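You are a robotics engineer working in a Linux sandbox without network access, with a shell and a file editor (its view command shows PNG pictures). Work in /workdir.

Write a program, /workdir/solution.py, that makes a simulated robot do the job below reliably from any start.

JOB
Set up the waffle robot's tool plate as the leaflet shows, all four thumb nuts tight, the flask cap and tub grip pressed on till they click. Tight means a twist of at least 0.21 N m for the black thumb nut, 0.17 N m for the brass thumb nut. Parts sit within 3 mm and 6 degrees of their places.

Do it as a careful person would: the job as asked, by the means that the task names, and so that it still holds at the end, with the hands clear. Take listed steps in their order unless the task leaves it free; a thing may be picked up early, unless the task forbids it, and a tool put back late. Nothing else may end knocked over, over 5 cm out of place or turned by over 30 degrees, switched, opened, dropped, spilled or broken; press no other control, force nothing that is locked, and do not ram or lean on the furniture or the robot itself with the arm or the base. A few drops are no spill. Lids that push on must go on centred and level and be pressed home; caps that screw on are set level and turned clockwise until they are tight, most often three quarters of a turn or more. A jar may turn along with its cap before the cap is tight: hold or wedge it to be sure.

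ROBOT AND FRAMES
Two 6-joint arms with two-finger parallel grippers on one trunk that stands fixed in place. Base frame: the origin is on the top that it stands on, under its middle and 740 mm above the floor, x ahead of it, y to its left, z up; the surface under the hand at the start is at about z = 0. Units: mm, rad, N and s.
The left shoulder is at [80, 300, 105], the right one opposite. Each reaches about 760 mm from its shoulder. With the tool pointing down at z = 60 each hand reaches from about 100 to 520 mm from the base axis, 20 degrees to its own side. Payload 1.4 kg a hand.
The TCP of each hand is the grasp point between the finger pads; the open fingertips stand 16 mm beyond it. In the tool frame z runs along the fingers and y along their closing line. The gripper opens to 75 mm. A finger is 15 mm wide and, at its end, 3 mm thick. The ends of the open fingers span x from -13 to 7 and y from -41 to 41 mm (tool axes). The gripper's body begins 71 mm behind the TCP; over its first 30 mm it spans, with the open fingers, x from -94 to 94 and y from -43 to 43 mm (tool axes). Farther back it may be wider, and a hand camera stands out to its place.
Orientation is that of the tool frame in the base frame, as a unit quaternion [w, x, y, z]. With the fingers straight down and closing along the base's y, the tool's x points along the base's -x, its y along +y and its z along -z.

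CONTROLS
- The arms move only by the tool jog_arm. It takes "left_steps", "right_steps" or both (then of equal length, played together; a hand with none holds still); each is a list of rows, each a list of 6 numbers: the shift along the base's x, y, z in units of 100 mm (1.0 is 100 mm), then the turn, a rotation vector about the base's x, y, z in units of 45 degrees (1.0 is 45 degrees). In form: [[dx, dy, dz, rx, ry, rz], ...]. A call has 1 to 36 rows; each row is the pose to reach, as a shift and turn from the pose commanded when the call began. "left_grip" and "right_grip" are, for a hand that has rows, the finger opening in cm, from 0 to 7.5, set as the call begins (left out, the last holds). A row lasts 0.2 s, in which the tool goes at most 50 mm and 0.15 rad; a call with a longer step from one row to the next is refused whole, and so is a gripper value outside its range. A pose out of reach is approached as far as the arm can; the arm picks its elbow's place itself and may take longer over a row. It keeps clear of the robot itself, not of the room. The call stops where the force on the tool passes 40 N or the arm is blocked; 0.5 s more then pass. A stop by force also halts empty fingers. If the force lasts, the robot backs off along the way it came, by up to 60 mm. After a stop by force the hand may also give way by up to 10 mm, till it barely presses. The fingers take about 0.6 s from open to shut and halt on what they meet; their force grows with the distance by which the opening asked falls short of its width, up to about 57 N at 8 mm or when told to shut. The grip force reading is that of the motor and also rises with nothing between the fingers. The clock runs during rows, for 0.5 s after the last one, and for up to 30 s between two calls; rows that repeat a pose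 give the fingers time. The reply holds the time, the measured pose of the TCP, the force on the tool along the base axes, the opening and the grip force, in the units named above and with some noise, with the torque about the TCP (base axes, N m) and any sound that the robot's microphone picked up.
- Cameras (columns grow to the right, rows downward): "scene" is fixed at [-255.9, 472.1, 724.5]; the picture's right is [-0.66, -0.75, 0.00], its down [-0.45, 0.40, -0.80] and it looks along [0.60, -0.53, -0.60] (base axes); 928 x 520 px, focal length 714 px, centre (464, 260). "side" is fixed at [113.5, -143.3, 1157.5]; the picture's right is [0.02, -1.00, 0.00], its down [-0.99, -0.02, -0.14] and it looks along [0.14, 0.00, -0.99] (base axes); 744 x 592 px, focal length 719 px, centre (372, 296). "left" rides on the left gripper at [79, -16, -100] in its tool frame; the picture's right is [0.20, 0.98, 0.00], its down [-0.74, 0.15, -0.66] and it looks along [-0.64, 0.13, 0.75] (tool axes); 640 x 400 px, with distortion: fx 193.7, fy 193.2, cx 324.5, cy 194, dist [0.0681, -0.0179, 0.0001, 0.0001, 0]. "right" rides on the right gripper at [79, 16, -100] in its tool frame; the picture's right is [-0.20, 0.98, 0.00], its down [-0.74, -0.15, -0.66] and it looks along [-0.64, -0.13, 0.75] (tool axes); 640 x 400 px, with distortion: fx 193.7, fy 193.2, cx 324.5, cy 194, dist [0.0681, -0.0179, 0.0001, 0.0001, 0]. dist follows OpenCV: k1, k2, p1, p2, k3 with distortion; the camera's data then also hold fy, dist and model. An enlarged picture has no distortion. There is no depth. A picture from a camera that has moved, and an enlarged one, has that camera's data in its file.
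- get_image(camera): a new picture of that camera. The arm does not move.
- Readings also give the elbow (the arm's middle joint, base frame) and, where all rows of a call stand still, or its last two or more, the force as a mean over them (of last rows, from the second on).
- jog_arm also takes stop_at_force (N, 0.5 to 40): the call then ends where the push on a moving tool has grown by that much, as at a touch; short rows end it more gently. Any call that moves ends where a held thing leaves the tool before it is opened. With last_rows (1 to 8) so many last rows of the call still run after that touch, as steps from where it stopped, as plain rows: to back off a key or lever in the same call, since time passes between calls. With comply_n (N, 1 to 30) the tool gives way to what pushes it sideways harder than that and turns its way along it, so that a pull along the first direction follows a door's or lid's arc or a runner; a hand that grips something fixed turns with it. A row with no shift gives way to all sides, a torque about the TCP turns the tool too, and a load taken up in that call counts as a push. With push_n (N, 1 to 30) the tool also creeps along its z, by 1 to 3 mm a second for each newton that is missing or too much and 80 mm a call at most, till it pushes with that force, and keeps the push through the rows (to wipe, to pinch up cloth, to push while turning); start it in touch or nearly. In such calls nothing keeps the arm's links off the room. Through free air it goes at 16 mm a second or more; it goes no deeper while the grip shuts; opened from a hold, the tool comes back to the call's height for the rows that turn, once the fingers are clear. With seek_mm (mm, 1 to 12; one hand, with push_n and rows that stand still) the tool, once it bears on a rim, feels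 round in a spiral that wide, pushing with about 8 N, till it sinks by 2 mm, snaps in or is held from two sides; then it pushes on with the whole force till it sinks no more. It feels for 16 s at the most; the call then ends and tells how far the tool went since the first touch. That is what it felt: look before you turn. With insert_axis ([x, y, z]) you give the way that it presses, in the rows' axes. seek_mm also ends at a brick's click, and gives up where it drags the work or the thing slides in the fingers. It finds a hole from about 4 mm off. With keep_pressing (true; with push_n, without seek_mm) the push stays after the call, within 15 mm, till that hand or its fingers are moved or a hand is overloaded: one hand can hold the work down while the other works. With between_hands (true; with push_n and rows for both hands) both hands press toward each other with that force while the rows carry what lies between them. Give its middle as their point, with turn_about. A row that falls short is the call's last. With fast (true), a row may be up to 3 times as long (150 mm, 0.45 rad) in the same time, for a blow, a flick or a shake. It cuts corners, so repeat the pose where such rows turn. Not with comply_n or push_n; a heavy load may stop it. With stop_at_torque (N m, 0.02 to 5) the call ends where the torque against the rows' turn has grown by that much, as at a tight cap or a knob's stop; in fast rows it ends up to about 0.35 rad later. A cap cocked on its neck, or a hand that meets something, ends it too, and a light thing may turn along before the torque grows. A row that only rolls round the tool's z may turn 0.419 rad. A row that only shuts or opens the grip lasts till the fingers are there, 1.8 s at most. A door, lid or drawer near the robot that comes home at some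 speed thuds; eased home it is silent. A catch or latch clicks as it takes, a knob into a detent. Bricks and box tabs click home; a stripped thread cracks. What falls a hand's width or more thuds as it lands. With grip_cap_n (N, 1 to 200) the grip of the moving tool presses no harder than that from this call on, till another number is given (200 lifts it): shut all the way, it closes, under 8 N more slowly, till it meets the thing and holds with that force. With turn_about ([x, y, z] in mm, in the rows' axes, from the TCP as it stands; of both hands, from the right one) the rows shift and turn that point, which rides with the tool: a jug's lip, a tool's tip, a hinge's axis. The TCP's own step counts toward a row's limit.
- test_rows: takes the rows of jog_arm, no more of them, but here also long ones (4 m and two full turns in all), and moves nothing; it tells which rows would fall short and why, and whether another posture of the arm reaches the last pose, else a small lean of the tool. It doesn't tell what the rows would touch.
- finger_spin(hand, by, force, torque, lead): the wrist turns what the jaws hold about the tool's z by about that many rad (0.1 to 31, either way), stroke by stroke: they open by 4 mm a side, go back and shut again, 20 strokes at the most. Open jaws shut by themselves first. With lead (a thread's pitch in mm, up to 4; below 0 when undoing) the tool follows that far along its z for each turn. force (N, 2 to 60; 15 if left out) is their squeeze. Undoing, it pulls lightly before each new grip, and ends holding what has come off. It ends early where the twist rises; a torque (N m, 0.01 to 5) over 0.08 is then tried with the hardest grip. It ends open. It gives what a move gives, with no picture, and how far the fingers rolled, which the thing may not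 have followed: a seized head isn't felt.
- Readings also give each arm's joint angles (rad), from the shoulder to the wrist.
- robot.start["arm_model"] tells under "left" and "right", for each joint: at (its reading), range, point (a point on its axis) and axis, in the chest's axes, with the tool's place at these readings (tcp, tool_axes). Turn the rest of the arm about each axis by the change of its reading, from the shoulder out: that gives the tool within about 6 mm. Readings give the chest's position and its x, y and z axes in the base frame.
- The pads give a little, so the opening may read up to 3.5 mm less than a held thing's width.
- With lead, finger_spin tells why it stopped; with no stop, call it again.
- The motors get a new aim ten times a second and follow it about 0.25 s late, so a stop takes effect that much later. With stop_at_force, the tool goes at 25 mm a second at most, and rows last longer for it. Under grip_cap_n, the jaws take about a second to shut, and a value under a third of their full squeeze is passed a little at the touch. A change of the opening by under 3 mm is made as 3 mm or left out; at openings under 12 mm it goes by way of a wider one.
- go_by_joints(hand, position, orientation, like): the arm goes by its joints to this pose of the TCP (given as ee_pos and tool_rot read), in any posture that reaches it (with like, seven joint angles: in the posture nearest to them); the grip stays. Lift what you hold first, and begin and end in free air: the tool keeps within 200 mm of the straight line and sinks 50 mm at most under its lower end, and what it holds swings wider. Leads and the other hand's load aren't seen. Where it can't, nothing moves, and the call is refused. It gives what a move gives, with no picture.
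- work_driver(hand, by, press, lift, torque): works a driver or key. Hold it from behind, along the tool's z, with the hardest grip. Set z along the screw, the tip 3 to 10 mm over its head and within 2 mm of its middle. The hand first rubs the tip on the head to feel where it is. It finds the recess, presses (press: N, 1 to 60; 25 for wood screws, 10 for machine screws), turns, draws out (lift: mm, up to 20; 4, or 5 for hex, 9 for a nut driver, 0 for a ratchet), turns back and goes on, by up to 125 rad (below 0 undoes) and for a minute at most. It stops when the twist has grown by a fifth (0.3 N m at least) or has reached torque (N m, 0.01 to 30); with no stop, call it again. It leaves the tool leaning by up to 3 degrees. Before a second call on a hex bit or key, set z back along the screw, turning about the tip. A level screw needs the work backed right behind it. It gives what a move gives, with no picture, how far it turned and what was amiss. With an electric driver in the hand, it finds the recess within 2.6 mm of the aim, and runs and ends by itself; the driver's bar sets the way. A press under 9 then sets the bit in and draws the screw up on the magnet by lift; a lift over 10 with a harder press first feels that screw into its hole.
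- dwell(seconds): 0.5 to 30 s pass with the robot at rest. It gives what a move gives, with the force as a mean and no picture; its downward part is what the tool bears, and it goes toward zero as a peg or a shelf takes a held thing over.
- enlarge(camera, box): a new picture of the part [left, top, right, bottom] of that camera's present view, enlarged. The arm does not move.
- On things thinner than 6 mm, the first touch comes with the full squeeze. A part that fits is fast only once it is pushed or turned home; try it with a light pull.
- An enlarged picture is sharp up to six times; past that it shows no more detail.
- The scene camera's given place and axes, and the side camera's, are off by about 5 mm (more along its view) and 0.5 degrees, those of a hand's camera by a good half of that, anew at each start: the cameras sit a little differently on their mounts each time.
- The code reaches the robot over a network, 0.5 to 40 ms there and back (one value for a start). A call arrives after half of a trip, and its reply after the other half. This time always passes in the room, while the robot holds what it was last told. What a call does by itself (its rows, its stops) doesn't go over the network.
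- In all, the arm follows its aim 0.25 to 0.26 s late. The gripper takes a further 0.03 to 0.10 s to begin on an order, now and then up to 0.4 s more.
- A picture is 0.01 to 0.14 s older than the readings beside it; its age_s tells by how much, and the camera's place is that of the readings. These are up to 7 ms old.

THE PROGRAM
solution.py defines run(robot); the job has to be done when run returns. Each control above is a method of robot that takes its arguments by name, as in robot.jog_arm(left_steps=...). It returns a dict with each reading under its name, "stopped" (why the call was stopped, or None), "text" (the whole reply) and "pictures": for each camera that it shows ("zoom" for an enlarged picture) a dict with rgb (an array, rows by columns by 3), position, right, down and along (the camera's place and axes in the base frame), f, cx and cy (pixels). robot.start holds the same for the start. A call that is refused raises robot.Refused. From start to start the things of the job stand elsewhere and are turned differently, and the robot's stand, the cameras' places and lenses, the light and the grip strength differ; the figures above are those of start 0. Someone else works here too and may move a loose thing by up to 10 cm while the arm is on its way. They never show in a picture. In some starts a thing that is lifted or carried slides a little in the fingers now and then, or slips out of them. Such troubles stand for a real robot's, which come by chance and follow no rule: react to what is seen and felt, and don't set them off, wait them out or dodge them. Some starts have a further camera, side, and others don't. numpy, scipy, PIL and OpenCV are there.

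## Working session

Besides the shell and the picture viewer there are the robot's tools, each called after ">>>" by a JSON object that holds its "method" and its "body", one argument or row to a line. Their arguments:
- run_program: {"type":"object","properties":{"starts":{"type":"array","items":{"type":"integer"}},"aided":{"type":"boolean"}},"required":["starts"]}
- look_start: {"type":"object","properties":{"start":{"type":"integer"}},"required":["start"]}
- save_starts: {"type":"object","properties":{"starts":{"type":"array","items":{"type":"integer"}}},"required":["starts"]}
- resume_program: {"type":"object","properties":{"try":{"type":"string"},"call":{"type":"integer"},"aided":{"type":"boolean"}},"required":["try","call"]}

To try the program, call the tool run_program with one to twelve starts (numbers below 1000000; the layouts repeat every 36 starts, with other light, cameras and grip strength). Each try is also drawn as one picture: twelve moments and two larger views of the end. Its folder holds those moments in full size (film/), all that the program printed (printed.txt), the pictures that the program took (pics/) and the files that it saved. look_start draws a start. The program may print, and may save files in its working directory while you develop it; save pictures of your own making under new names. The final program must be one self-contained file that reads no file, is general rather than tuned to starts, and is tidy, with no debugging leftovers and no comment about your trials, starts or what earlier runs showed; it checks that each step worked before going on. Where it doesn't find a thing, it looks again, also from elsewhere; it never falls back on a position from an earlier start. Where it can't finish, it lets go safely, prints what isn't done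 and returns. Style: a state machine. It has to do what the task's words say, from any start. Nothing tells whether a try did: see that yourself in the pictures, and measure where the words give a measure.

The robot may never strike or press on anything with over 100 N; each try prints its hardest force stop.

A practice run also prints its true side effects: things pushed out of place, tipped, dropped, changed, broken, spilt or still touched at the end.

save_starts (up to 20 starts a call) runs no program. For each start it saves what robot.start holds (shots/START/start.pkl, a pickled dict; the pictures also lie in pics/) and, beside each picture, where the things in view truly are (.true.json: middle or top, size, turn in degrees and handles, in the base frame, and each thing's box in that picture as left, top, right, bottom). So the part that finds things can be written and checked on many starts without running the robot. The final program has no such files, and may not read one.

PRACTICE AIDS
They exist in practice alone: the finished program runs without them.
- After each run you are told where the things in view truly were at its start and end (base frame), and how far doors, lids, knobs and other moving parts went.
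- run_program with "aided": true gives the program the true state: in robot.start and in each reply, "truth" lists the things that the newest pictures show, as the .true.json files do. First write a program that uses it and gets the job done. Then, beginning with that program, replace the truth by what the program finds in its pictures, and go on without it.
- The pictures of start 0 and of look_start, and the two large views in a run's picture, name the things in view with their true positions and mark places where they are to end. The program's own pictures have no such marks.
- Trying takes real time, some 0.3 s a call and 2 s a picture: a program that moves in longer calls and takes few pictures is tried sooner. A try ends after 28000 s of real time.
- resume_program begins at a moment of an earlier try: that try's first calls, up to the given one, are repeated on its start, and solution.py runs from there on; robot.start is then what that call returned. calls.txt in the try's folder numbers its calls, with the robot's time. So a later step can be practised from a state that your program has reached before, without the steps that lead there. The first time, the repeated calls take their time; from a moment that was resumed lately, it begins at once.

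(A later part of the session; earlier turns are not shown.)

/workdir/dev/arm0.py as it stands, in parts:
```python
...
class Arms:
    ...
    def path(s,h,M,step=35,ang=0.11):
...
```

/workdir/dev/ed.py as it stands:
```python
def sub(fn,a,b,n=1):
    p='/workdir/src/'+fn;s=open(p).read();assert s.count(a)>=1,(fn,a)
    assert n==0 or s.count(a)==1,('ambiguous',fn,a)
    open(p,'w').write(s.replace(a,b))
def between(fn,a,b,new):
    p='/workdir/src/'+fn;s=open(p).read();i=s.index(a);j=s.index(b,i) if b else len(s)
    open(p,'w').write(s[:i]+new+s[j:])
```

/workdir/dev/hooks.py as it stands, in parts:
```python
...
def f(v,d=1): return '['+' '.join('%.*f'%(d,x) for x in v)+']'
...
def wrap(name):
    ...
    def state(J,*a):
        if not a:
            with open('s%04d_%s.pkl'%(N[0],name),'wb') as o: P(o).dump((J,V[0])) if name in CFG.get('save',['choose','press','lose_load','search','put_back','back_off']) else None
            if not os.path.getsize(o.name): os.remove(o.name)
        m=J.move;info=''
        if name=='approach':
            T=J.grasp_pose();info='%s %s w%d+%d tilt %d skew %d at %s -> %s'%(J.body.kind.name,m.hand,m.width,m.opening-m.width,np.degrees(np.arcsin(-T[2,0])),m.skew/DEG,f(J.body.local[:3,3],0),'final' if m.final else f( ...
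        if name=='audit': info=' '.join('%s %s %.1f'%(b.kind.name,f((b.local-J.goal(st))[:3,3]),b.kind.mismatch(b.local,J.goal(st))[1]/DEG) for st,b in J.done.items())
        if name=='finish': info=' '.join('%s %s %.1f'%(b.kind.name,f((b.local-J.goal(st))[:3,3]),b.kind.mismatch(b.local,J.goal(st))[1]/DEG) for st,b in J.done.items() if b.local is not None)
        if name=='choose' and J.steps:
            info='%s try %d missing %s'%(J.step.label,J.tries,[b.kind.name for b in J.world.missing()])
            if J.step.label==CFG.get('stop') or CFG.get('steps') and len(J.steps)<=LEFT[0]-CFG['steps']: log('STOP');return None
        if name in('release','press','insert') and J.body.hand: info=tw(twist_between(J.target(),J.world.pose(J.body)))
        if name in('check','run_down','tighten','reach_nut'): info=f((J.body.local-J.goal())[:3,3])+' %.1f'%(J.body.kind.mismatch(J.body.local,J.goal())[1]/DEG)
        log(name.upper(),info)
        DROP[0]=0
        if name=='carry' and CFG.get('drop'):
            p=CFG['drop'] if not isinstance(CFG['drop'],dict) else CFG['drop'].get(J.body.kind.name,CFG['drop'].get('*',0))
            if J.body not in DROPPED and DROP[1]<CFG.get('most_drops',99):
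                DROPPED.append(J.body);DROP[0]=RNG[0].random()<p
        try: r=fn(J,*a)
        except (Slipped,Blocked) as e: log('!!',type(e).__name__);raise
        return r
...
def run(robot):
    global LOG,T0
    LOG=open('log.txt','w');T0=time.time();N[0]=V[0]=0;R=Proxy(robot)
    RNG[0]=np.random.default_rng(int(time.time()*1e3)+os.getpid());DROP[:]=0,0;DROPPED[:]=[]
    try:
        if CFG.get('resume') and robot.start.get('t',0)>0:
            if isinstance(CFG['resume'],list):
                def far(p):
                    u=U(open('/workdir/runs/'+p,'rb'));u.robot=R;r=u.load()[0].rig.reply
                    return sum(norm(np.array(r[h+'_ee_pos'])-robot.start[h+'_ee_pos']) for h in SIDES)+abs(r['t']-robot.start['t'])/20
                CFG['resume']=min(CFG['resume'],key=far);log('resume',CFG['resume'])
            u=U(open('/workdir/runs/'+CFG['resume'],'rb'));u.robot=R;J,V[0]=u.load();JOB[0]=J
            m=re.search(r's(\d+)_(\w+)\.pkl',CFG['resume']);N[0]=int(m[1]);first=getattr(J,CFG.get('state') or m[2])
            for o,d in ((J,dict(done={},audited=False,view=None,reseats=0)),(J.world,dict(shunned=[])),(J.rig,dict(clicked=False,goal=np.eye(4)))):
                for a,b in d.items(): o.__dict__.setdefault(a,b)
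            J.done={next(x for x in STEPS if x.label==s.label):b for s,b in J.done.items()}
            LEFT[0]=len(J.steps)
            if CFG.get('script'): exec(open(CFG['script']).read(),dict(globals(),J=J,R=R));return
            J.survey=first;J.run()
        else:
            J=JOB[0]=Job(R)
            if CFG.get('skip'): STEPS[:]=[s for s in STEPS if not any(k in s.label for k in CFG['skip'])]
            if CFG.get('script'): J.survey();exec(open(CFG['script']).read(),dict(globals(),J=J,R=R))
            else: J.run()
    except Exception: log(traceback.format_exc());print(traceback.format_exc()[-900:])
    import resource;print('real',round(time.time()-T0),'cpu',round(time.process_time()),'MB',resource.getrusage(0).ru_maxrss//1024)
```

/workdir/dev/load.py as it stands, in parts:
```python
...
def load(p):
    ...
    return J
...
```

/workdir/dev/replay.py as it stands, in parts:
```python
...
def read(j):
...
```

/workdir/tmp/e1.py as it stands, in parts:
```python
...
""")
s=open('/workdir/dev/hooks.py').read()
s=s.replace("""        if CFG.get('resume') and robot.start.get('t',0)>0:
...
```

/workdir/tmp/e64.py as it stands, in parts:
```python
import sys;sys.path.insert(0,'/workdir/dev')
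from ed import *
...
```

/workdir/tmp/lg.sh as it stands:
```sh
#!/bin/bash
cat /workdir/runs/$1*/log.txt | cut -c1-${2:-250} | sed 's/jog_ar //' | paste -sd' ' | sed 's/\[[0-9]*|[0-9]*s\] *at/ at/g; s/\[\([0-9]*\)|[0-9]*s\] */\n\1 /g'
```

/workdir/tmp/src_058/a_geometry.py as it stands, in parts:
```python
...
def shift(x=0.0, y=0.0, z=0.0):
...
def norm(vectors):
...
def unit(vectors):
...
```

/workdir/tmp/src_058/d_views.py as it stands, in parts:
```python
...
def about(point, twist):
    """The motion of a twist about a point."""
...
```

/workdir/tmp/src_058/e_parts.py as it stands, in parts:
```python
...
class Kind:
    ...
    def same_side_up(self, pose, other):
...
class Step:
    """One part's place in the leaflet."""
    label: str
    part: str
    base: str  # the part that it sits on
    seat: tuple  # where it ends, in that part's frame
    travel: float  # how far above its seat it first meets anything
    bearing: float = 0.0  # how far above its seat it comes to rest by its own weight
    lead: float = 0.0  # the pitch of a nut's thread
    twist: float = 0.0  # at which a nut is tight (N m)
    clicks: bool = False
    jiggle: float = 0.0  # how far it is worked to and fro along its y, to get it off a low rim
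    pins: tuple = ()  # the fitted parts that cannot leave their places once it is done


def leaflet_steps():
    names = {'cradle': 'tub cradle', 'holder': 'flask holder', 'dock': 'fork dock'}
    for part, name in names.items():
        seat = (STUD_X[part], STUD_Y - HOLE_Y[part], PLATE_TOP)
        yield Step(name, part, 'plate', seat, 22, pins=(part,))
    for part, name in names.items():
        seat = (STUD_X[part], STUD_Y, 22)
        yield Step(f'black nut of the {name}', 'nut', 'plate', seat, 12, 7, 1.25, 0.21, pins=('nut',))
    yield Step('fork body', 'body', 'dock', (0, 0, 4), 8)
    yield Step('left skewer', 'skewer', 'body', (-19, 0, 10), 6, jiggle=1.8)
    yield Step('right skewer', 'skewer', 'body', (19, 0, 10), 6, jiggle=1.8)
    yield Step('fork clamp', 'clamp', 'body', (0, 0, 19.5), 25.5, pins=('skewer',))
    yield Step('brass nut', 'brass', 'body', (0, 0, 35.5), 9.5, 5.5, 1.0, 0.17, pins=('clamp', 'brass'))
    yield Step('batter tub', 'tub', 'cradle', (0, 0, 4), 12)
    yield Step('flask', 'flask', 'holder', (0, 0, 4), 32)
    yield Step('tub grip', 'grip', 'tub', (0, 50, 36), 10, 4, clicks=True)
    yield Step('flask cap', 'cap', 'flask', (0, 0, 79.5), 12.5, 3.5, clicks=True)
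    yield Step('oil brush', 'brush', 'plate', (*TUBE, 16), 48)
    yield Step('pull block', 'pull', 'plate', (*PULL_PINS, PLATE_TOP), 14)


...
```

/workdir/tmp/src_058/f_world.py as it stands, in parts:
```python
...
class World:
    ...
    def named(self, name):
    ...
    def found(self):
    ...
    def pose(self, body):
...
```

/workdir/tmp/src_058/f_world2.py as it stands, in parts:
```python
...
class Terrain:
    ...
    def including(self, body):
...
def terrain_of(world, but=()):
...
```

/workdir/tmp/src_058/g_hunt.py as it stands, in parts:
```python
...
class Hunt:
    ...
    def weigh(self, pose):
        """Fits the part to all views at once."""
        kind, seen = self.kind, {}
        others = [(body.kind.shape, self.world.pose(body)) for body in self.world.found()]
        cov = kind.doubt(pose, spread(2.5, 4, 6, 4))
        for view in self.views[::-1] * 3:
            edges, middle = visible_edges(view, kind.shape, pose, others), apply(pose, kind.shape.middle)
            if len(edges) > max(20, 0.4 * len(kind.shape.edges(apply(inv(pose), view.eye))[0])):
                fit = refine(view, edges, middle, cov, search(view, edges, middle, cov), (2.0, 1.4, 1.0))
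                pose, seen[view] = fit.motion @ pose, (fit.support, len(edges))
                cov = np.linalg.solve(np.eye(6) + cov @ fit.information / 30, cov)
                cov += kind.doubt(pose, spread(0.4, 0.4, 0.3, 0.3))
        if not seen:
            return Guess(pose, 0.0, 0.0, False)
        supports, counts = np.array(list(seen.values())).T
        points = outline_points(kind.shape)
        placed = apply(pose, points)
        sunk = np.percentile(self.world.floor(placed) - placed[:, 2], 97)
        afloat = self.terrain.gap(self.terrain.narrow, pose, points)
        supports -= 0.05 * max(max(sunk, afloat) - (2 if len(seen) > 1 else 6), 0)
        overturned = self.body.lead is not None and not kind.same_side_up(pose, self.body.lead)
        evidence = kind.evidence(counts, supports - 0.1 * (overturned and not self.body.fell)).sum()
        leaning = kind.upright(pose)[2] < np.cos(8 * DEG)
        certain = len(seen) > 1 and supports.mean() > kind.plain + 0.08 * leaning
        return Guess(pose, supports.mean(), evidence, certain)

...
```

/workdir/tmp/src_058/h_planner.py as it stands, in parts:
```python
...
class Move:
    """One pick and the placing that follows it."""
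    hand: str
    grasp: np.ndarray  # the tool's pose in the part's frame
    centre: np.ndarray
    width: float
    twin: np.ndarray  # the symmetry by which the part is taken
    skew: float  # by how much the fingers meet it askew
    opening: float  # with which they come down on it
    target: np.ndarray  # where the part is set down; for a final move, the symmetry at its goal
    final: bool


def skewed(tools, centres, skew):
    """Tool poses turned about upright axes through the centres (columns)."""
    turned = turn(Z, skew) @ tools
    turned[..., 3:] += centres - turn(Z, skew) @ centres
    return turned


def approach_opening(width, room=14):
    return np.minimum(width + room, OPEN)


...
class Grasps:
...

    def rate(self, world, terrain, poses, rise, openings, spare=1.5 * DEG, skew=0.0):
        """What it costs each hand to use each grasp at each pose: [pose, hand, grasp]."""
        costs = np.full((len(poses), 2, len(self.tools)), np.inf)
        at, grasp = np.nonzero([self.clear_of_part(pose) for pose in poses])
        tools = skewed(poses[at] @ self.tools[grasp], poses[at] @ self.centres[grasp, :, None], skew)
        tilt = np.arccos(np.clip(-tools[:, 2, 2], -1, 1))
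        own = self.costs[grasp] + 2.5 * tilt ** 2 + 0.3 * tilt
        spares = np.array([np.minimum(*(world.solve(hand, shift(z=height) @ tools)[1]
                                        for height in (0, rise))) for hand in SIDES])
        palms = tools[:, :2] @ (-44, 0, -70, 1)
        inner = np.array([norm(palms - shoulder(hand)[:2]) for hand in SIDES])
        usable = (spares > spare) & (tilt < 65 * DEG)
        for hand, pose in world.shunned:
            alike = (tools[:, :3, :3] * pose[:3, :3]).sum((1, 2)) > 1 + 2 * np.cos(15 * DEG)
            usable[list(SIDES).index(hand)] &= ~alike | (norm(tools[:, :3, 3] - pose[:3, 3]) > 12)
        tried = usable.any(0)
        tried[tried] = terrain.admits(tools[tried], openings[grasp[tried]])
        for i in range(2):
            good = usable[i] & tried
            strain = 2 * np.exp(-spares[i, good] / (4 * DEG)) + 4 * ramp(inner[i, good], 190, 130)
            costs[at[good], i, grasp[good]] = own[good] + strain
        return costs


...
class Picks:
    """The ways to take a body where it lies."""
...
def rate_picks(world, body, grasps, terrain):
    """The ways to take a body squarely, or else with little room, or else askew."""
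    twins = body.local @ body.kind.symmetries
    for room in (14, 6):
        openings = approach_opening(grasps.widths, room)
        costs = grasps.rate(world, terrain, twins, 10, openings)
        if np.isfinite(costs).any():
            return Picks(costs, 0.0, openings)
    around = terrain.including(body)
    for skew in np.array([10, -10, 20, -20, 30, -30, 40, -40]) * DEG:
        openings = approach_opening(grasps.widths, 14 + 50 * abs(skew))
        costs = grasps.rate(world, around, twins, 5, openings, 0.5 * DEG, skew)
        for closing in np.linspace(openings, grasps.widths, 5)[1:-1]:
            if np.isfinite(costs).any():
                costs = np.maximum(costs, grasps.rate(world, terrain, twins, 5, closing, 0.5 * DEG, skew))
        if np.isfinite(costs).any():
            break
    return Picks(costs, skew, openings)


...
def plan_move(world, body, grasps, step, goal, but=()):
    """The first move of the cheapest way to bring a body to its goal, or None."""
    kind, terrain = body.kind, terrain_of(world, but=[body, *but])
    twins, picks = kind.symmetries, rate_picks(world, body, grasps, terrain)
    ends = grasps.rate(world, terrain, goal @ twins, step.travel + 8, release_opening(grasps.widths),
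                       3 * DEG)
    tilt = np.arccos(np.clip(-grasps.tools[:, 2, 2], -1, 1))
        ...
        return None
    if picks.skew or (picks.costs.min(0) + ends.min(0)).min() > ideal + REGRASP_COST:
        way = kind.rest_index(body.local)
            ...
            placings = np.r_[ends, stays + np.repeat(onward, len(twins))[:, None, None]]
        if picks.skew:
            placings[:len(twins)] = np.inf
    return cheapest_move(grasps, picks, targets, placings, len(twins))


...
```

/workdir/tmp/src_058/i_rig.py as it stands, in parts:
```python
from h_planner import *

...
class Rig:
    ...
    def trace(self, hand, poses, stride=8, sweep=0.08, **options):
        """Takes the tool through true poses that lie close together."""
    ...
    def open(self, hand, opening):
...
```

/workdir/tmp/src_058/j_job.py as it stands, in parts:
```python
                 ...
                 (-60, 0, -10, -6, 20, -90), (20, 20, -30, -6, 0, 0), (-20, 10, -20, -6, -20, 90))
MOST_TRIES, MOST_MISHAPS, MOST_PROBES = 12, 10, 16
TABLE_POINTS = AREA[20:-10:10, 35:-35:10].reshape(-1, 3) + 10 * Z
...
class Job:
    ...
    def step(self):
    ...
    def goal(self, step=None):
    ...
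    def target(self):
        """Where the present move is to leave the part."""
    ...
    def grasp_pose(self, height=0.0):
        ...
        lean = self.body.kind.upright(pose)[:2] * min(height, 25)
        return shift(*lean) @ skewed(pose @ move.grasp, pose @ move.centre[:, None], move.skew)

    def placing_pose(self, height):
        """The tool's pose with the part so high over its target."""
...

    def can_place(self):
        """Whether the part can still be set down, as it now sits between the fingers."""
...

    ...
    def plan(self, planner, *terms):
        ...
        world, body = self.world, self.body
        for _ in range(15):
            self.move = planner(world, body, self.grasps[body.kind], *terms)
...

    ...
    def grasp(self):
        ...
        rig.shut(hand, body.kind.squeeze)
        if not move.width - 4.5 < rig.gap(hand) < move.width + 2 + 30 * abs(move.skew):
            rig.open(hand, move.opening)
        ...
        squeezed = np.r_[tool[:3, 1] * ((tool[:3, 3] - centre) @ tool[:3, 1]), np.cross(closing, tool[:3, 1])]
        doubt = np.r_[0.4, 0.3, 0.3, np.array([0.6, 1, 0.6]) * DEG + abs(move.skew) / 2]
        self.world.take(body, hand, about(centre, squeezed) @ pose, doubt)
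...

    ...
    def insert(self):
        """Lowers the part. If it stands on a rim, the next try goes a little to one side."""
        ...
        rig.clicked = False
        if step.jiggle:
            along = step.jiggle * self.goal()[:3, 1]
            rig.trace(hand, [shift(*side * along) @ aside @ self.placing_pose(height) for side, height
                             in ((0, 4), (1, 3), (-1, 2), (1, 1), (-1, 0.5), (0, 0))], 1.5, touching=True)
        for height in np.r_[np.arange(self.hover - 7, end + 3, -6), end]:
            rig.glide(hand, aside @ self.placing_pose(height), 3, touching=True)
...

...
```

```bash
cd /workdir; sed -i "s#p='/workdir/src/'+fn;#p='/workdir/src/'+fn.replace('.py','')+'.py';#" dev/ed.py; python3 tmp/e64.py; cat > tmp/e65.py <<'EOF'
import sys;sys.path.insert(0,'/workdir/dev')
from ed import *
sub('g_hunt',"""        overturned = self.body.lead is not None and not kind.same_side_up(pose, self.body.lead)
        evidence = kind.evidence(counts, supports - 0.1 * (overturned and not self.body.fell)).sum()
""","""        overturned = body.lead is not None and not kind.same_side_up(pose, body.lead)
        evidence = kind.evidence(counts, supports - 0.1 * (overturned and not (body.fell or body.clue))).sum()
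""")
sub('g_hunt',"""        kind, seen = self.kind, {}
        others = [(body.kind.shape, self.world.pose(body)) for body in self.world.found()]
""","""        body, kind, seen = self.body, self.kind, {}
        others = [(other.kind.shape, self.world.pose(other)) for other in self.world.found()]
""")
sub('h_planner',"""    skew: float  # by how much the fingers meet it askew
""","""    skew: np.ndarray  # by how much the fingers meet it askew
""")
between('h_planner','def skewed(','def approach_opening','''SQUARE = np.zeros(2)
SKEWS = np.array([(0, 10), (10, 0), (0, 20), (20, 0), (30, 0), (40, 0)]) * DEG


def skewed(tools, centres, skew):
    """Tool poses turned about the centres by a skew: round the upright, and so that one finger dips."""
    if not skew.any() or not len(tools):
        return tools
    turns = Rotation.from_rotvec(skew[0] * Z + skew[1] * unit(np.cross(tools[..., :3, 1], Z))).as_matrix()
    turned = tools.copy()
    turned[..., :3, :] = turns @ tools[..., :3, :]
    turned[..., :3, 3] += centres[..., :3] - (turns @ centres[..., :3, None])[..., 0]
    return turned


''')
sub('h_planner',"spare=1.5 * DEG, skew=0.0):","spare=1.5 * DEG, skew=SQUARE):")
sub('h_planner',"tools = skewed(poses[at] @ self.tools[grasp], poses[at] @ self.centres[grasp, :, None], skew)",
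"tools = skewed(poses[at] @ self.tools[grasp], (poses[at] @ self.centres[grasp, :, None])[..., 0], skew)")
sub('h_planner',"""    skew: float
    openings""","""    skew: np.ndarray
    openings""")
sub('h_planner',"return Picks(costs, 0.0, openings)","return Picks(costs, SQUARE, openings)")
sub('h_planner',"""    for skew in np.array([10, -10, 20, -20, 30, -30, 40, -40]) * DEG:
        openings = approach_opening(grasps.widths, 14 + 50 * abs(skew))
""","""    for skew in (side * skew for skew in SKEWS for side in (1, -1)):
        openings = approach_opening(grasps.widths, 14 + 50 * abs(skew[0]))
""")
sub('h_planner',"if picks.skew or (picks","if picks.skew.any() or (picks")
sub('h_planner',"        if picks.skew:\n","        if picks.skew.any():\n")
sub('j_job',"skewed(pose @ move.grasp, pose @ move.centre[:, None], move.skew)","skewed(pose @ move.grasp, pose @ move.centre, move.skew)")
sub('j_job',"30 * abs(move.skew):","30 * norm(move.skew):")
sub('j_job',"+ abs(move.skew) / 2]","+ norm(move.skew) / 2]")
EOF
python3 tmp/e65.py; python3 - <<'EOF'
p='/workdir/dev/hooks.py';s=open(p).read()
s=s.replace("tilt %d skew %d at","tilt %d skew %s at").replace("m.skew/DEG,f(J.body","'%d,%d'%tuple(np.round(m.skew/DEG)) if m.skew.any() else 0,f(J.body")
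s=s.replace("for o,d in ((J,dict(done={},audited=False,view=None,reseats=0)),(J.world,dict(shunned=[])),(J.rig,dict(clicked=False,goal=np.eye(4)))):","if J.move is not None and np.ndim(J.move.skew)==0: J.move.skew=np.array([J.move.skew,0])\n            for o,d in ((J,dict(done={},audited=False,view=None,reseats=0,places=PLACES)),(J.world,dict(shunned=[])),(J.rig,dict(clicked=False,goal=np.eye(4),shift_sums={h:0.02*np.eye(6,7) for h in SIDES}))):")
open(p,'w').write(s)
EOF
ls runs/058_start153/*.pkl | tr '\n' ' '; cat > tmp/t153.py <<'EOF'
import sys;sys.path.insert(0,'/workdir/dev')
from load import *
for st in ('s0374','s0410'):
    J=load('058_start153/'+st);w=J.world;w.shunned=[]
    b=min(w.named('skewer'),key=lambda b:b.local[0,3]);g=J.grasps[b.kind];T=terrain_of(w,but=[b])
    print(st,f(b.local[:3,3]))
    tw_=b.local@b.kind.symmetries
    for sk in [SQUARE]+[s*k for k in SKEWS for s in (1,-1)]:
        c=g.rate(w,T.including(b) if sk.any() else T,tw_,5,approach_opening(g.widths,14+50*abs(sk[0])),0.5*DEG,sk)
        print(f(sk/DEG,0),[(int(np.isfinite(c[:,i]).sum()),round(float(c[:,i].min()),1)) for i in (0,1)])
EOF
python3 tmp/t153.py
```

```text
runs/058_start153/s0059_choose.pkl runs/058_start153/s0086_choose.pkl runs/058_start153/s0113_choose.pkl runs/058_start153/s0140_choose.pkl runs/058_start153/s0167_choose.pkl runs/058_start153/s0211_choose.pkl runs/058_start153/s0236_choose.pkl runs/058_start153/s0279_choose.pkl runs/058_start153/s0302_choose.pkl runs/058_start153/s0347_choose.pkl runs/058_start153/s0370_choose.pkl runs/058_start153/s0395_search.pkl runs/058_start153/s0410_choose.pkl runs/058_start153/s0445_choose.pkl runs/058_start153/s0452_search.pkl runs/058_start153/s0466_choose.pkl runs/058_start153/s0466_search.pkl runs/058_start153/s0480_choose.pkl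 runs/058_start153/s0480_search.pkl runs/058_start153/s0494_choose.pkl runs/058_start153/s0494_search.pkl runs/058_start153/s0508_choose.pkl Traceback (most recent call last):
  File "/workdir/tmp/t153.py", line 4, in <module>
    J=load('058_start153/'+st);w=J.world;w.shunned=[]
  File "/workdir/dev/load.py", line 5, in load
    u=U(open(glob.glob('/workdir/runs/'+p+'*')[0],'rb'));u.robot=None
             ~~~~~~~~~~~~~~~~~~~~~~~~~~~~~~~~~^^^
IndexError: list index out of range
```

```bash
cd /workdir; sed -i 's/s0374/s0370/' tmp/t153.py; python3 tmp/t153.py; tmp/lg.sh 058_start153 330 | awk '$1>=370 && $1<=381' | cut -c1-330
```

```text
s0370 [102.2 192.3 0.0]
[0 0] [(32, 3.6), (20, 1.0)]
[0 10] [(38, 3.1), (35, 0.9)]
[-0 -10] [(31, 3.6), (20, 0.3)]
[10 0] [(32, 3.5), (36, 0.6)]
[-10 -0] [(27, 3.0), (2, 6.1)]
[0 20] [(55, 2.7), (49, 0.5)]
[-0 -20] [(40, 3.2), (31, 0.5)]
[20 0] [(14, 3.2), (29, 1.5)]
[-20 -0] [(33, 2.4), (1, 2.9)]
[30 0] [(14, 2.7), (4, 6.1)]
[-30 -0] [(29, 1.8), (51, 0.6)]
[40 0] [(11, 2.4), (6, 5.6)]
[-40 -0] [(11, 1.4), (33, 0.9)]
s0410 [86.1 196.3 -0.1]
[0 0] [(33, 3.5), (25, 1.2)]
[0 10] [(55, 3.1), (62, 0.3)]
[-0 -10] [(54, 3.9), (49, 0.3)]
[10 0] [(38, 4.1), (32, 0.5)]
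[-10 -0] [(31, 2.9), (49, 0.4)]
[0 20] [(27, 3.3), (27, 1.3)]
[-0 -20] [(20, 4.3), (19, 1.3)]
[20 0] [(30, 3.5), (33, 0.5)]
[-20 -0] [(31, 2.4), (46, 0.3)]
[30 0] [(20, 3.2), (21, 1.4)]
[-30 -0] [(26, 2.0), (39, 0.3)]
[40 0] [(13, 2.8), (2, 6.4)]
[-40 -0] [(15, 1.6), (27, 1.5)]
370 view 98 left dock 0.96 plate 0.87 body 0.97 
370 CHECK [-0.5 0.5 0.1] 0.2 
370 CHOOSE left skewer try 0 missing [] 
371 l 26 [-111.4 556.6 229.9]  -> [193.2 537.3 305.7] F [2 2 4] M [-0.01 0.02 -0.01] gap 64.7 0.0   t573  at [-4.3 -0.9 1.8] 
372 test_rows right hand would fall short: row 32, 33, 34 (row 32: the arm would meet the robot's body; short by 13.0 mm and 0.0 rad; no clear posture reaches the last pose from here) 
374 test_rows left hand would fall short: row 32, 33, 34 (row 32: the arm would meet the robot's body; short by 15.0 mm and 0.0 rad; no clear posture reaches the last pose from here; it does with the tool turned by [-0.07, 0.227, 0.087] rad about the base axes) 
376 test_rows right hand would fall short: row 32, 33, 34 (row 32: the arm would meet the robot's body; short by 11.0 mm and 0.0 rad; no clear posture reaches the last pose from here; it does with the tool turned by [-0.052, 0.157, 0.192] rad about the base axes) 
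378 test_rows right hand would fall short: row 33, 34 (row 33: the arm would meet the robot's body; short by 11.0 mm and 0.0 rad; no clear posture reaches the last pose from here; it does with the tool turned by [0.052, 0.244, 0.087] rad about the base axes) 
381 APPROACH skewer left w36+31 tilt -30 skew 20 at [102 192 0] -> [286 154 0] 
```

```bash
cd /workdir; cat > tmp/e66.py <<'EOF'
import sys;sys.path.insert(0,'/workdir/dev')
from ed import *
sub('j_job',"""        if step.jiggle:
            along = step.jiggle * self.goal()[:3, 1]
            rig.trace(hand, [shift(*side * along) @ aside @ self.placing_pose(height) for side, height
                             in ((0, 4), (1, 3), (-1, 2), (1, 1), (-1, 0.5), (0, 0))], 1.5, touching=True)
""","""        if step.heel:
            rig.trace(hand, [aside @ self.heeling_pose(*each) for each in HEEL_FIRST], 1.5, 0.03, touching=True)
""")
sub('j_job',"""    def can_place(self):""","""    def heeling_pose(self, ahead, height, degrees):
        \"\"\"The tool's pose with the part's toe raised, and its heel so far ahead of and over its place.\"\"\"
        raising = about(-self.step.heel * Y, np.r_[0, 0, 0, degrees * DEG * X])
        return self.target() @ shift(0, ahead, height) @ raising @ inv(self.body.local)

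    def can_place(self):""")
sub('j_job',"""MOST_TRIES, MOST""","""# A part goes into a tight pocket heel first, is drawn back against its wall and then let down.
HEEL_FIRST = ((2.5, 6, 7), (2.5, 0.5, 7), (-1.5, 0.5, 7), (-1, 0, 0))
MOST_TRIES, MOST""")
sub('j_job',"for _ in range(15):","for _ in range(30):")
sub('e_parts',"""    jiggle: float = 0.0  # how far it is worked to and fro along its y, to get it off a low rim""",
"""    heel: float = 0.0  # how far behind its origin the end lies that is to go in first""")
sub('e_parts',"jiggle=1.8","heel=18",0)
EOF
python3 tmp/e66.py; echo '{"keep":0,"resume":["058_start153/s0370_choose.pkl","058_start153/s0410_choose.pkl","058_start149/s0518_choose.pkl"],"steps":3}' > dev/cfg.json; tmp/lg.sh 058_start149 100 | awk '$1>=517 && $1<=519'
```

```text
517 l 4 [0.3 1.2 32.4]  -> [299.6 -34.6 72.9] F [-1 1 -2] M [0.01 -0.05 0.01] gap  at [-1.1 0.1 0.5] 
518 view 118 left dock 0.94 plate 0.79 body 0.95 
518 CHECK [-0.7 0.2 0.4] 0.4 
518 CHOOSE left skewer try 0 missing ['cap'] 
```

>>> {"method": "resume_program", "body": {
  "try": "058_start153",
  "call": 370
}}

```text
start 153: the program ran to its end; ended at 1122 s after 484 calls; force stops 0; side effects: none; picture: runs/059_start153/film.png
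truly, at the start (base frame, mm): fork dock middle [228.0, 81.0, 6.0], turned -77.0 degrees; flask holder middle [403.0, 116.0, 18.0], turned -76.0 degrees; tub cradle middle [290.0, -370.0, 8.0], turned -81.0 degrees; fork body middle [368.0, 201.0, 23.0], turned 2.0 degrees; fork skewer middle [59.0, 180.0, 6.0], turned 106.0 degrees; fork skewer middle [403.0, 336.0, 6.0], turned -36.0 degrees; fork clamp middle [452.0, 213.0, 8.0], turned 178.0 degrees; small flask middle [436.0, -305.0, 46.0], turned -171.0 degrees; small batter tub middle [170.0, -504.0, 23.0], turned -54.0 degrees; corded pull block middle [488.0, -394.0, 16.0], turned 163.0 degrees; oil brush middle [359.0, -525.0, 36.0], turned 19.0 degrees; black thumb nut middle [434.0, -14.0, 8.0], turned -15.0 degrees; black thumb nut middle [159.0, -198.0, 8.0], turned 169.0 degrees; black thumb nut middle [464.0, -223.0, 8.0], turned -155.0 degrees; brass thumb nut middle [449.0, -478.0, 8.0], turned -119.0 degrees; flask cap middle [449.0, -96.0, 9.0], turned 4.0 degrees
truly, at the end (base frame, mm): fork dock middle [276.0, -25.0, 18.0], turned -90.0 degrees; flask holder middle [278.0, -115.0, 30.0], turned -90.0 degrees; tub cradle middle [315.0, -200.0, 20.0], turned -90.0 degrees; fork body middle [303.0, -25.0, 38.0], turned 90.0 degrees; fork skewer middle [35.0, 185.0, 6.0], turned 98.0 degrees; fork skewer middle [347.0, -6.0, 32.0], turned -90.0 degrees; fork clamp middle [452.0, 213.0, 8.0], turned 178.0 degrees; small flask middle [436.0, -305.0, 46.0], turned -171.0 degrees; small batter tub middle [170.0, -504.0, 23.0], turned -54.0 degrees; corded pull block middle [488.0, -394.0, 16.0], turned 163.0 degrees; oil brush middle [359.0, -525.0, 36.0], turned 19.0 degrees; black thumb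 nut middle [237.0, -115.0, 30.0], turned -57.0 degrees; black thumb nut middle [237.0, -200.0, 30.0], turned -131.0 degrees; black thumb nut middle [237.0, -25.0, 30.0], turned 27.0 degrees; brass thumb nut middle [449.0, -478.0, 8.0], turned -119.0 degrees; flask cap middle [155.0, 106.0, 9.0], turned -162.0 degrees
Not done: right skewer, fork clamp, brass nut, batter tub, flask, tub grip, flask cap, oil brush, pull block.
real 599 cpu 209 MB 253
```

```bash
cd /workdir; tmp/lg.sh 059_start153 250 | cut -c1-250 | head -150
```

```text
0 resume 058_start153/s0370_choose.pkl 
370 CHOOSE left skewer try 0 missing [] 
371 l 26 [-111.4 556.6 229.9]  -> [193.6 537.6 305.5] F [0 -0 -3] M [0.05 -0.01 0.03] gap 64.7 0.1   t575  at [-3.9 -0.6 1.6] 
372 test_rows right hand would fall short: row 32, 33, 34 (row 32: the arm would meet the robot's body; short by 14.0 mm and 0.0 rad; no clear posture reaches the last pose from here) 
374 test_rows left hand would fall short: row 32, 33, 34 (row 32: the arm would meet the robot's body; short by 15.0 mm and 0.0 rad; no clear posture reaches the last pose from here) 
376 test_rows left hand would fall short: row 31, 32, 33, 34 (row 31: the arm would meet the robot's body; short by 6.0 mm and 0.0 rad; no clear posture reaches the last pose from here) 
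378 test_rows right hand would fall short: row 32, 33, 34 (row 32: the arm would meet the robot's body; short by 14.0 mm and 0.0 rad; no clear posture reaches the last pose from here) 
380 test_rows left hand would fall short: row 32, 33, 34 (row 32: the arm would meet the robot's body; short by 21.0 mm and 0.0 rad; no clear posture reaches the last pose from here) 
382 test_rows right hand would fall short: row 32, 33, 34 (row 32: the arm would meet the robot's body; short by 13.0 mm and 0.0 rad; no clear posture reaches the last pose from here) 
384 test_rows left hand would fall short: row 32, 33, 34 (row 32: the arm would meet the robot's body; short by 15.0 mm and 0.0 rad; no clear posture reaches the last pose from here; it does with the tool turned by [-0.07, 0.227, 0.087] rad 
386 test_rows right hand would fall short: row 32, 33, 34 (row 32: the arm would meet the robot's body; short by 11.0 mm and 0.0 rad; no clear posture reaches the last pose from here; it does with the tool turned by [-0.052, 0.157, 0.192] r 
388 test_rows right hand would fall short: row 32, 33, 34 (row 32: the arm would meet the robot's body; short by 17.0 mm and 0.035 rad; no clear posture reaches the last pose from here) 
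390 test_rows right hand would fall short: row 32, 33, 34 (row 32: the arm would meet the robot's body; short by 16.0 mm and 0.017 rad; no clear posture reaches the last pose from here) 
392 test_rows left hand would fall short: row 32, 33, 34 (row 32: the arm would meet the robot's body; short by 12.0 mm and 0.0 rad; no clear posture reaches the last pose from here) 
394 test_rows right hand would fall short: row 32, 33, 34 (row 32: the arm would meet the robot's body; short by 11.0 mm and 0.0 rad; no clear posture reaches the last pose from here) 
396 test_rows left hand would fall short: row 32, 33, 34 (row 32: the arm would meet the robot's body; short by 12.0 mm and 0.0 rad; no clear posture reaches the last pose from here) 
398 test_rows right hand would fall short: row 32, 33, 34 (row 32: the arm would meet the robot's body; short by 11.0 mm and 0.0 rad; no clear posture reaches the last pose from here) 
400 test_rows left hand would fall short: row 32, 33, 34 (row 32: the arm would meet the robot's body; short by 15.0 mm and 0.087 rad; no clear posture reaches the last pose from here) 
402 test_rows left hand would fall short: row 32, 33, 34 (row 32: the arm would meet the robot's body; short by 15.0 mm and 0.035 rad; no clear posture reaches the last pose from here) 
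404 test_rows right hand would fall short: row 32, 33, 34 (row 32: the arm would meet the robot's body; short by 13.0 mm and 0.0 rad; no clear posture reaches the last pose from here) 
406 test_rows left hand would fall short: row 32, 33, 34 (row 32: the arm would meet the robot's body; short by 15.0 mm and 0.0 rad; no clear posture reaches the last pose from here) 
408 test_rows left hand would fall short: row 32, 33, 34 (row 32: the arm would meet the robot's body; short by 17.0 mm and 0.0 rad; no clear posture reaches the last pose from here) 
410 test_rows left hand would fall short: row 32, 33, 34 (row 32: the arm would meet the robot's body; short by 18.0 mm and 0.035 rad; no clear posture reaches the last pose from here) 
412 test_rows right hand would fall short: row 32, 33, 34 (row 32: the arm would meet the robot's body; short by 16.0 mm and 0.0 rad; no clear posture reaches the last pose from here) 
414 test_rows left hand would fall short: row 32, 33, 34 (row 32: the arm would meet the robot's body; short by 23.0 mm and 0.0 rad; no clear posture reaches the last pose from here) 
416 test_rows right hand would fall short: row 32, 33, 34 (row 32: the arm would meet the robot's body; short by 14.0 mm and 0.0 rad; no clear posture reaches the last pose from here) 
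418 test_rows right hand would fall short: row 32, 33, 34 (row 32: the arm would meet the robot's body; short by 16.0 mm and 0.017 rad; no clear posture reaches the last pose from here) 
420 test_rows left hand would fall short: row 32, 33, 34 (row 32: the arm would meet the robot's body; short by 9.0 mm and 0.0 rad; no clear posture reaches the last pose from here) 
422 test_rows right hand would fall short: row 32, 33, 34 (row 32: the arm would meet the robot's body; short by 11.0 mm and 0.0 rad; no clear posture reaches the last pose from here) 
424 test_rows left hand would fall short: row 32, 33, 34 (row 32: the arm would meet the robot's body; short by 4.0 mm and 0.0 rad; no clear posture reaches the last pose from here) 
426 test_rows left hand would fall short: row 32, 33, 34 (row 32: the arm would meet the robot's body; short by 7.0 mm and 0.0 rad; no clear posture reaches the last pose from here) 
428 test_rows left hand would fall short: row 32, 33, 34 (row 32: the arm would meet the robot's body; short by 7.0 mm and 0.0 rad; no clear posture reaches the last pose from here) 
430 test_rows right hand would fall short: row 32, 33, 34 (row 32: the arm would meet the robot's body; short by 14.0 mm and 0.0 rad; no clear posture reaches the last pose from here) 
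433 APPROACH skewer left w12+14 tilt 0 skew 0 at [379 301 -0] -> final 
434 l 15 [185.5 -237.8 -186.8]  -> [379.4 299.4 120.1] F [-1 0 1] M [0.00 0.01 -0.02] gap 64.7 0.0   t609  at [0.4 -1.4 0.3] 
435 l 1 [0.0 0.0 0.0] {'left_grip': 2.6} -> [379.6 299.8 119.2] F [0 0 2] M [-0.04 0.03 0.00] gap 25.7 0.2   t610 
436 view 99 left clamp 0.90 skewer 0.99 
437 l 5 [-2.1 -0.3 -68.8]  -> [377.0 299.2 50.6] F [-0 0 3] M [-0.05 0.03 0.00] gap 25.7 0.0   t612  at [-0.9 0.0 -1.5] 
438 view 100 left skewer 0.95 
439 l 2 [0.6 0.5 -18.6]  -> [377.3 298.2 32.6] F [-1 0 2] M [-0.01 0.05 0.01] gap 25.7 0.1   t613  at [-0.5 -1.3 0.5] 
440 view 101 left skewer 0.96 
440 GRASP  
441 l 1 [0.3 0.6 -6.3]  -> [377.3 298.3 25.0] F [3 1 0] M [0.04 0.05 -0.06] gap 25.7 0.0   t614  at [-0.4 -0.6 -1.2] 
442 l 1 [0.0 -0.0 -3.2]  -> [377.9 299.5 21.5] F [-0 0 1] M [0.00 0.02 -0.01] gap 25.7 0.0   t615  at [0.2 0.6 -0.7] 
443 l 1 [0.0 0.0 0.0] {'grip_cap_n': 200.0, 'left_grip': 0.0} -> [377.8 299.4 20.8] F [-4 -1 1] M [0.01 -0.05 -0.04] gap 10.9 53.5   t616 
444 l 2 [-0.3 0.5 9.5]  -> [377.5 299.4 29.1] F [0 -0 -1] M [0.04 -0.06 -0.02] gap 10.9 53.4   t616  at [-0.3 -0.0 0.3] 
445 view 102 left skewer 0.87 
445 held err [75.2 306.5 -18.0][1.3 -0.3 54.3] slide [-0.2 -0.1 -1.4][0.3 -0.3 -0.0] 
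445 CARRY  
446 l 24 [-72.6 -304.2 34.2]  -> [303.5 -4.5 67.6] F [-1 0 2] M [0.02 0.01 0.01] gap 10.9 53.8   t622  at [-1.5 -1.5 1.6] 
447 view 103 left body 0.97 dock 0.98 cap 0.92 holder 1.00 clamp 0.92 plate 1.00 skewer 0.88 
447 held err [-1.2 -1.6 17.5][-0.1 0.3 -0.1] slide [-0.4 -0.1 -1.2][0.5 -0.3 0.1] 
447 ALIGN  
448 l 2 [2.4 2.7 -9.1]  -> [305.5 -2.1 57.6] F [-0 -1 2] M [-0.02 0.02 0.03] gap 10.9 54.2   t624  at [1.0 0.9 -0.4] 
449 view 104 left body 0.94 dock 0.98 cap 0.89 plate 0.99 holder 1.00 skewer 0.88 
449 held err [0.0 -0.1 7.5][-0.1 -0.1 -0.0] slide [-0.5 -0.1 -1.1][0.6 -0.4 0.0] 
449 INSERT [0.0 -0.1 7.5][-0.1 -0.1 -0.0] 
450 l 15 [-2.3 0.3 -7.9]  -> [307.2 -1.9 54.1] F [-2 2 10] M [0.07 -0.24 0.01] gap 10.9 54.1   t627  at [2.7 0.4 3.9] 
451 l 3 [1.1 -1.5 -2.6]  -> [307.2 -2.0 53.7] F [5 -3 17] M [0.12 -0.25 -0.04] gap 10.9 54.3   t628  at [1.8 0.4 5.5] 
451 ALIGN  
452 l 1 [-0.6 0.8 10.1]  -> [307.4 -1.9 55.7] F [-5 5 -1] M [-0.02 -0.10 0.05] gap 10.9 53.5   t629  at [1.9 0.4 -1.6] 
453 view 105 left body 0.96 dock 0.78 cap 0.97 plate 0.99 holder 0.90 skewer 0.88 
453 held err [3.8 1.4 5.5][0.4 0.1 0.0] slide [-0.5 -0.1 -1.0][0.7 -0.4 0.0] 
454 l 1 [-2.6 -2.3 3.3]  -> [303.2 -4.0 56.4] F [1 -0 0] M [0.02 0.03 0.00] gap 10.9 53.6   t630  at [-0.5 -0.7 -0.7] 
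455 view 106 left body 0.96 dock 0.96 cap 0.95 plate 1.00 holder 0.99 skewer 0.87 
455 held err [-0.2 -0.3 5.9][-0.0 -0.4 -0.2] slide [-0.6 -0.1 -0.9][0.7 -0.5 0.0] 
455 INSERT [-0.2 -0.3 5.9][-0.0 -0.4 -0.2] 
456 l 15 [-1.2 1.7 -8.5]  -> [304.1 -2.7 50.4] F [-3 4 -1] M [-0.01 -0.09 0.02] gap 10.9 54.1   t634  at [1.6 1.1 -0.2] 
457 l 1 [1.0 0.0 -2.0]  -> [304.6 -2.6 49.4] F [-4 4 1] M [0.02 -0.08 0.01] gap 10.9 53.9   t635  at [1.1 1.1 0.8] 
457 RELEASE [1.2 1.2 -1.2][0.1 -0.4 0.5] 
458 l 1 [0.0 0.0 0.0] {'left_grip': 1.7} -> [304.1 -1.4 50.3] F [-1 0 -0] M [0.04 0.02 -0.02] gap 16.8 0.3   t636 
459 l 4 [0.9 2.4 32.3]  -> [303.3 -0.3 78.2] F [-0 1 -3] M [-0.05 -0.05 -0.02] gap 16.8 0.0   t637  at [-1.0 0.8 -0.1] 
460 view 107 left body 0.97 dock 0.97 cap 0.95 plate 0.99 holder 1.00 skewer 0.98 
460 CHECK [-0.6 0.3 -0.1] 0.8 
460 CHOOSE right skewer try 0 missing [] 
461 l 25 [-108.0 537.1 224.3]  -> [195.7 537.0 303.7] F [-1 -3 -5] M [0.05 -0.08 -0.05] gap 16.8 0.1   t644  at [-1.8 -1.2 -0.2] 
462 test_rows right hand would fall short: row 32, 33, 34 (row 32: the arm would meet the robot's body; short by 14.0 mm and 0.0 rad; no clear posture reaches the last pose from here) 
465 APPROACH skewer left w12+14 tilt -20 skew 0 at [102 192 0] -> final 
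466 l 22 [-78.2 -339.6 -179.3]  -> [116.6 197.4 126.8] F [-2 1 -2] M [-0.04 0.02 -0.02] gap 16.8 0.1   t650  at [0.2 -0.7 2.1] 
467 l 1 [0.0 0.0 0.0] {'left_grip': 2.6} -> [117.4 198.2 126.4] F [-2 0 -1] M [0.01 0.02 0.02] gap 25.7 0.0   t650 
468 view 108 left skewer 0.95 
469 l 6 [-2.4 0.3 -70.1]  -> [115.8 196.5 64.7] F [1 -0 1] M [-0.04 0.00 -0.01] gap 25.7 0.1  left hand out of reach, approached as far as the arm can: row 6 (row 6: the arm would meet the robot's body; short by 9.0 mm and 0.0 rad)  
470 l 5 [2.2 1.4 61.6]  -> [119.5 198.9 125.2] F [1 -1 -1] M [0.10 -0.05 0.02] gap 25.7 0.0   t654  at [2.0 0.9 -1.1]  at [4.9 1.0 68.6] 
470 !! Blocked 
470 BACK_OFF  
471 l 7 [2.6 -0.5 27.9]  -> [120.4 197.4 152.6] F [-2 1 -3] M [0.04 0.01 0.02] gap 25.7 0.0   t656  at [0.8 0.1 -1.9] 
476 view 109 left plate 0.88 cradle 0.89 holder 0.96 body 0.93 dock 0.70 grip 0.75 skewer 0.90 nut 0.88 skewer 0.84 nut 0.88 nut 0.88 cap 0.96 
476 CHOOSE right skewer try 1 missing [] 
477 test_rows left hand would fall short: row 30, 31, 32, 33, 34 (row 30: the arm would meet the robot's body; short by 7.0 mm and 0.0 rad; no clear posture reaches the last pose from here; it does with the tool turned by [0.122, 0.227, -0 
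479 l 15 [76.7 343.9 149.1]  -> [198.1 539.7 301.4] F [-1 -2 -4] M [-0.05 -0.06 -0.03] gap 25.7 0.1   t662  at [0.6 1.5 -2.5] 
480 test_rows right hand would fall short: row 32, 33, 34 (row 32: the arm would meet the robot's body; short by 14.0 mm and 0.0 rad; no clear posture reaches the last pose from here) 
482 test_rows left hand would fall short: row 32, 33, 34 (row 32: the arm would meet the robot's body; short by 21.0 mm and 0.0 rad; no clear posture reaches the last pose from here) 
484 test_rows left hand would fall short: row 32, 33, 34 (row 32: the arm would meet the robot's body; short by 16.0 mm and 0.0 rad; no clear posture reaches the last pose from here) 
486 test_rows right hand would fall short: row 32, 33, 34 (row 32: the arm would meet the robot's body; short by 12.0 mm and 0.0 rad; no clear posture reaches the last pose from here) 
488 test_rows left hand would fall short: row 32, 33, 34 (row 32: the arm would meet the robot's body; short by 15.0 mm and 0.0 rad; no clear posture reaches the last pose from here; it does with the tool turned by [-0.07, 0.227, 0.087] ra 
490 test_rows right hand would fall short: row 32, 33, 34 (row 32: the arm would meet the robot's body; short by 11.0 mm and 0.0 rad; no clear posture reaches the last pose from here; it does with the tool turned by [-0.052, 0.157, 0.192]  
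492 test_rows right hand would fall short: row 32, 33, 34 (row 32: the arm would meet the robot's body; short by 17.0 mm and 0.035 rad; no clear posture reaches the last pose from here) 
494 test_rows right hand would fall short: row 32, 33, 34 (row 32: the arm would meet the robot's body; short by 15.0 mm and 0.017 rad; no clear posture reaches the last pose from here) 
496 test_rows right hand would fall short: row 32, 33, 34 (row 32: the arm would meet the robot's body; short by 12.0 mm and 0.0 rad; no clear posture reaches the last pose from here) 
498 test_rows left hand would fall short: row 32, 33, 34 (row 32: the arm would meet the robot's body; short by 16.0 mm and 0.0 rad; no clear posture reaches the last pose from here; it does with the tool turned by [-0.07, 0.244, 0.052] ra 
500 test_rows left hand would fall short: row 32, 33, 34 (row 32: the arm would meet the robot's body; short by 16.0 mm and 0.0 rad; no clear posture reaches the last pose from here) 
502 test_rows right hand would fall short: row 32, 33, 34 (row 32: the arm would meet the robot's body; short by 10.0 mm and 0.0 rad; no clear posture reaches the last pose from here) 
504 test_rows left hand would fall short: row 32, 33, 34 (row 32: the arm would meet the robot's body; short by 19.0 mm and 0.07 rad; no clear posture reaches the last pose from here) 
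506 test_rows left hand would fall short: row 32, 33, 34 (row 32: the arm would meet the robot's body; short by 7.0 mm and 0.017 rad; no clear posture reaches the last pose from here) 
508 test_rows right hand would fall short: row 32, 33, 34 (row 32: the arm would meet the robot's body; short by 12.0 mm and 0.0 rad; no clear posture reaches the last pose from here) 
510 test_rows left hand would fall short: row 32, 33, 34 (row 32: the arm would meet the robot's body; short by 19.0 mm and 0.0 rad; no clear posture reaches the last pose from here) 
512 test_rows left hand would fall short: row 32, 33, 34 (row 32: the arm would meet the robot's body; short by 21.0 mm and 0.0 rad; no clear posture reaches the last pose from here) 
514 test_rows right hand would fall short: row 32, 33, 34 (row 32: the arm would meet the robot's body; short by 16.0 mm and 0.0 rad; no clear posture reaches the last pose from here) 
516 test_rows right hand would fall short: row 32, 33, 34 (row 32: the arm would meet the robot's body; short by 12.0 mm and 0.0 rad; no clear posture reaches the last pose from here) 
518 test_rows right hand would fall short: row 32, 33, 34 (row 32: the arm would meet the robot's body; short by 16.0 mm and 0.017 rad; no clear posture reaches the last pose from here) 
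520 test_rows left hand would fall short: row 32, 33, 34 (row 32: the arm would meet the robot's body; short by 17.0 mm and 0.0 rad; no clear posture reaches the last pose from here) 
522 test_rows right hand would fall short: row 32, 33, 34 (row 32: the arm would meet the robot's body; short by 11.0 mm and 0.0 rad; no clear posture reaches the last pose from here) 
525 APPROACH skewer left w12+14 tilt -18 skew 0,20 at [102 192 0] -> [216 49 0] 
526 l 24 [-77.8 -348.5 -176.5]  -> [117.7 192.3 126.2] F [-1 0 0] M [-0.04 0.05 -0.03] gap 25.7 0.2   t692  at [0.2 -1.1 1.8] 
527 l 1 [0.0 0.0 0.0] {'left_grip': 2.6} -> [117.7 192.3 126.2] F [-1 1 1] M [0.01 0.02 0.02] gap 25.7 0.1   t693 
528 view 110 left skewer 0.91 
529 l 8 [-1.2 0.8 -69.7]  -> [118.5 194.0 57.7] F [0 -2 1] M [0.01 0.06 -0.01] gap 25.7 0.1   t695  at [1.9 0.3 0.8] 
530 view 111 left skewer 0.85 
531 l 2 [-2.4 -0.3 -20.6]  -> [116.4 193.9 49.4] F [0 1 0] M [0.04 0.04 -0.04] gap 25.7 0.1  left hand out of reach, approached as far as the arm can: row 2 (row 2: the arm would meet the robot's body; short by 12.0 mm and 0.0 rad)  
532 l 1 [1.9 0.6 9.0]  -> [119.4 193.8 56.3] F [-1 -1 -2] M [0.00 -0.05 0.00] gap 25.7 0.0   t697  at [0.9 -0.4 -1.4]  at [3.0 -0.4 19.4] 
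532 !! Blocked 
532 BACK_OFF  
533 l 4 [1.1 -0.0 28.6]  -> [121.3 194.1 85.3] F [-1 -0 -2] M [-0.01 -0.06 0.06] gap 25.7 0.1   t698  at [1.6 0.1 -1.0] 
540 view 112 left skewer 0.86 
540 CHOOSE right skewer try 2 missing [] 
541 test_rows left hand would fall short: row 31, 32, 33, 34 (row 31: the arm would meet the robot's body; short by 6.0 mm and 0.0 rad; no clear posture reaches the last pose from here) 
543 test_rows left hand would fall short: row 34 (row 34: the arm would meet the robot's body; short by 15.0 mm and 0.0 rad; no clear posture reaches the last pose from here; it does with the tool turned by [-0.07, 0.244, 0.087] rad about  
545 l 28 [77.7 343.8 218.0]  -> [198.5 536.1 301.6] F [0 -3 -2] M [-0.03 -0.01 0.00] gap 25.7 0.1   t708  at [1.0 -2.1 -2.3] 
546 test_rows right hand would fall short: row 32, 33, 34 (row 32: the arm would meet the robot's body; short by 14.0 mm and 0.0 rad; no clear posture reaches the last pose from here) 
548 test_rows right hand would fall short: row 32, 33, 34 (row 32: the arm would meet the robot's body; short by 10.0 mm and 0.0 rad; no clear posture reaches the last pose from here) 
550 test_rows right hand would fall short: row 32, 33, 34 (row 32: the arm would meet the robot's body; short by 7.0 mm and 0.0 rad; no clear posture reaches the last pose from here) 
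552 test_rows left hand would fall short: row 32, 33, 34 (row 32: the arm would meet the robot's body; short by 18.0 mm and 0.0 rad; no clear posture reaches the last pose from here) 
554 test_rows right hand would fall short: row 32, 33, 34 (row 32: the arm would meet the robot's body; short by 10.0 mm and 0.017 rad; no clear posture reaches the last pose from here) 
556 test_rows left hand would fall short: row 32, 33, 34 (row 32: the arm would meet the robot's body; short by 6.0 mm and 0.0 rad; no clear posture reaches the last pose from here; it does with the tool turned by [0.262, 0.436, 0.14] rad  
558 test_rows left hand would fall short: row 34 (row 34: the arm would meet the robot's body; short by 15.0 mm and 0.0 rad; no clear posture reaches the last pose from here; it does with the tool turned by [0.227, 0.105, -0.087] rad about 
560 test_rows left hand would fall short: row 32, 33, 34 (row 32: the arm would meet the robot's body; short by 9.0 mm and 0.0 rad; no clear posture reaches the last pose from here) 
562 test_rows left hand would fall short: row 32, 33, 34 (row 32: the arm would meet the robot's body; short by 5.0 mm and 0.0 rad; another posture of the arm reaches the last pose) 
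564 test_rows right hand would fall short: row 32, 33, 34 (row 32: the arm would meet the robot's body; short by 16.0 mm and 0.0 rad; no clear posture reaches the last pose from here) 
566 test_rows left hand would fall short: row 32, 33, 34 (row 32: the arm would meet the robot's body; short by 22.0 mm and 0.0 rad; no clear posture reaches the last pose from here) 
568 test_rows left hand would fall short: row 32, 33, 34 (row 32: the arm would meet the robot's body; short by 19.0 mm and 0.0 rad; another posture of the arm reaches the last pose) 
570 test_rows right hand would fall short: row 33, 34 (row 33: the arm would meet the robot's body; short by 11.0 mm and 0.0 rad; no clear posture reaches the last pose from here; it does with the tool turned by [0.052, 0.244, 0.087] rad a 
573 APPROACH skewer left w36+31 tilt -30 skew 20,0 at [102 192 0] -> [286 154 0] 
574 l 22 [-87.1 -349.8 -178.3]  -> [111.3 188.4 126.1] F [0 2 -0] M [-0.02 0.00 -0.05] gap 25.7 0.0   t730  at [3.2 -1.8 1.2] 
575 l 1 [0.0 0.0 0.0] {'left_grip': 6.75} -> [111.1 188.3 126.2] F [0 -1 0] M [-0.01 -0.01 0.03] gap 67.5 0.0   t731 
576 view 113 left skewer 0.89 
577 l 7 [-3.0 0.1 -67.3]  -> [107.8 187.9 60.2] F [0 1 2] M [0.04 0.07 0.00] gap 67.5 0.1   t733  at [-0.2 -1.7 0.9] 
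578 view 114 left skewer 0.97 
579 l 2 [0.1 1.6 -20.5]  -> [107.8 189.8 39.0] F [0 0 1] M [0.06 0.04 0.03] gap 67.5 0.0   t734  at [0.2 0.4 -0.5] 
580 view 115 left skewer 0.97 
```

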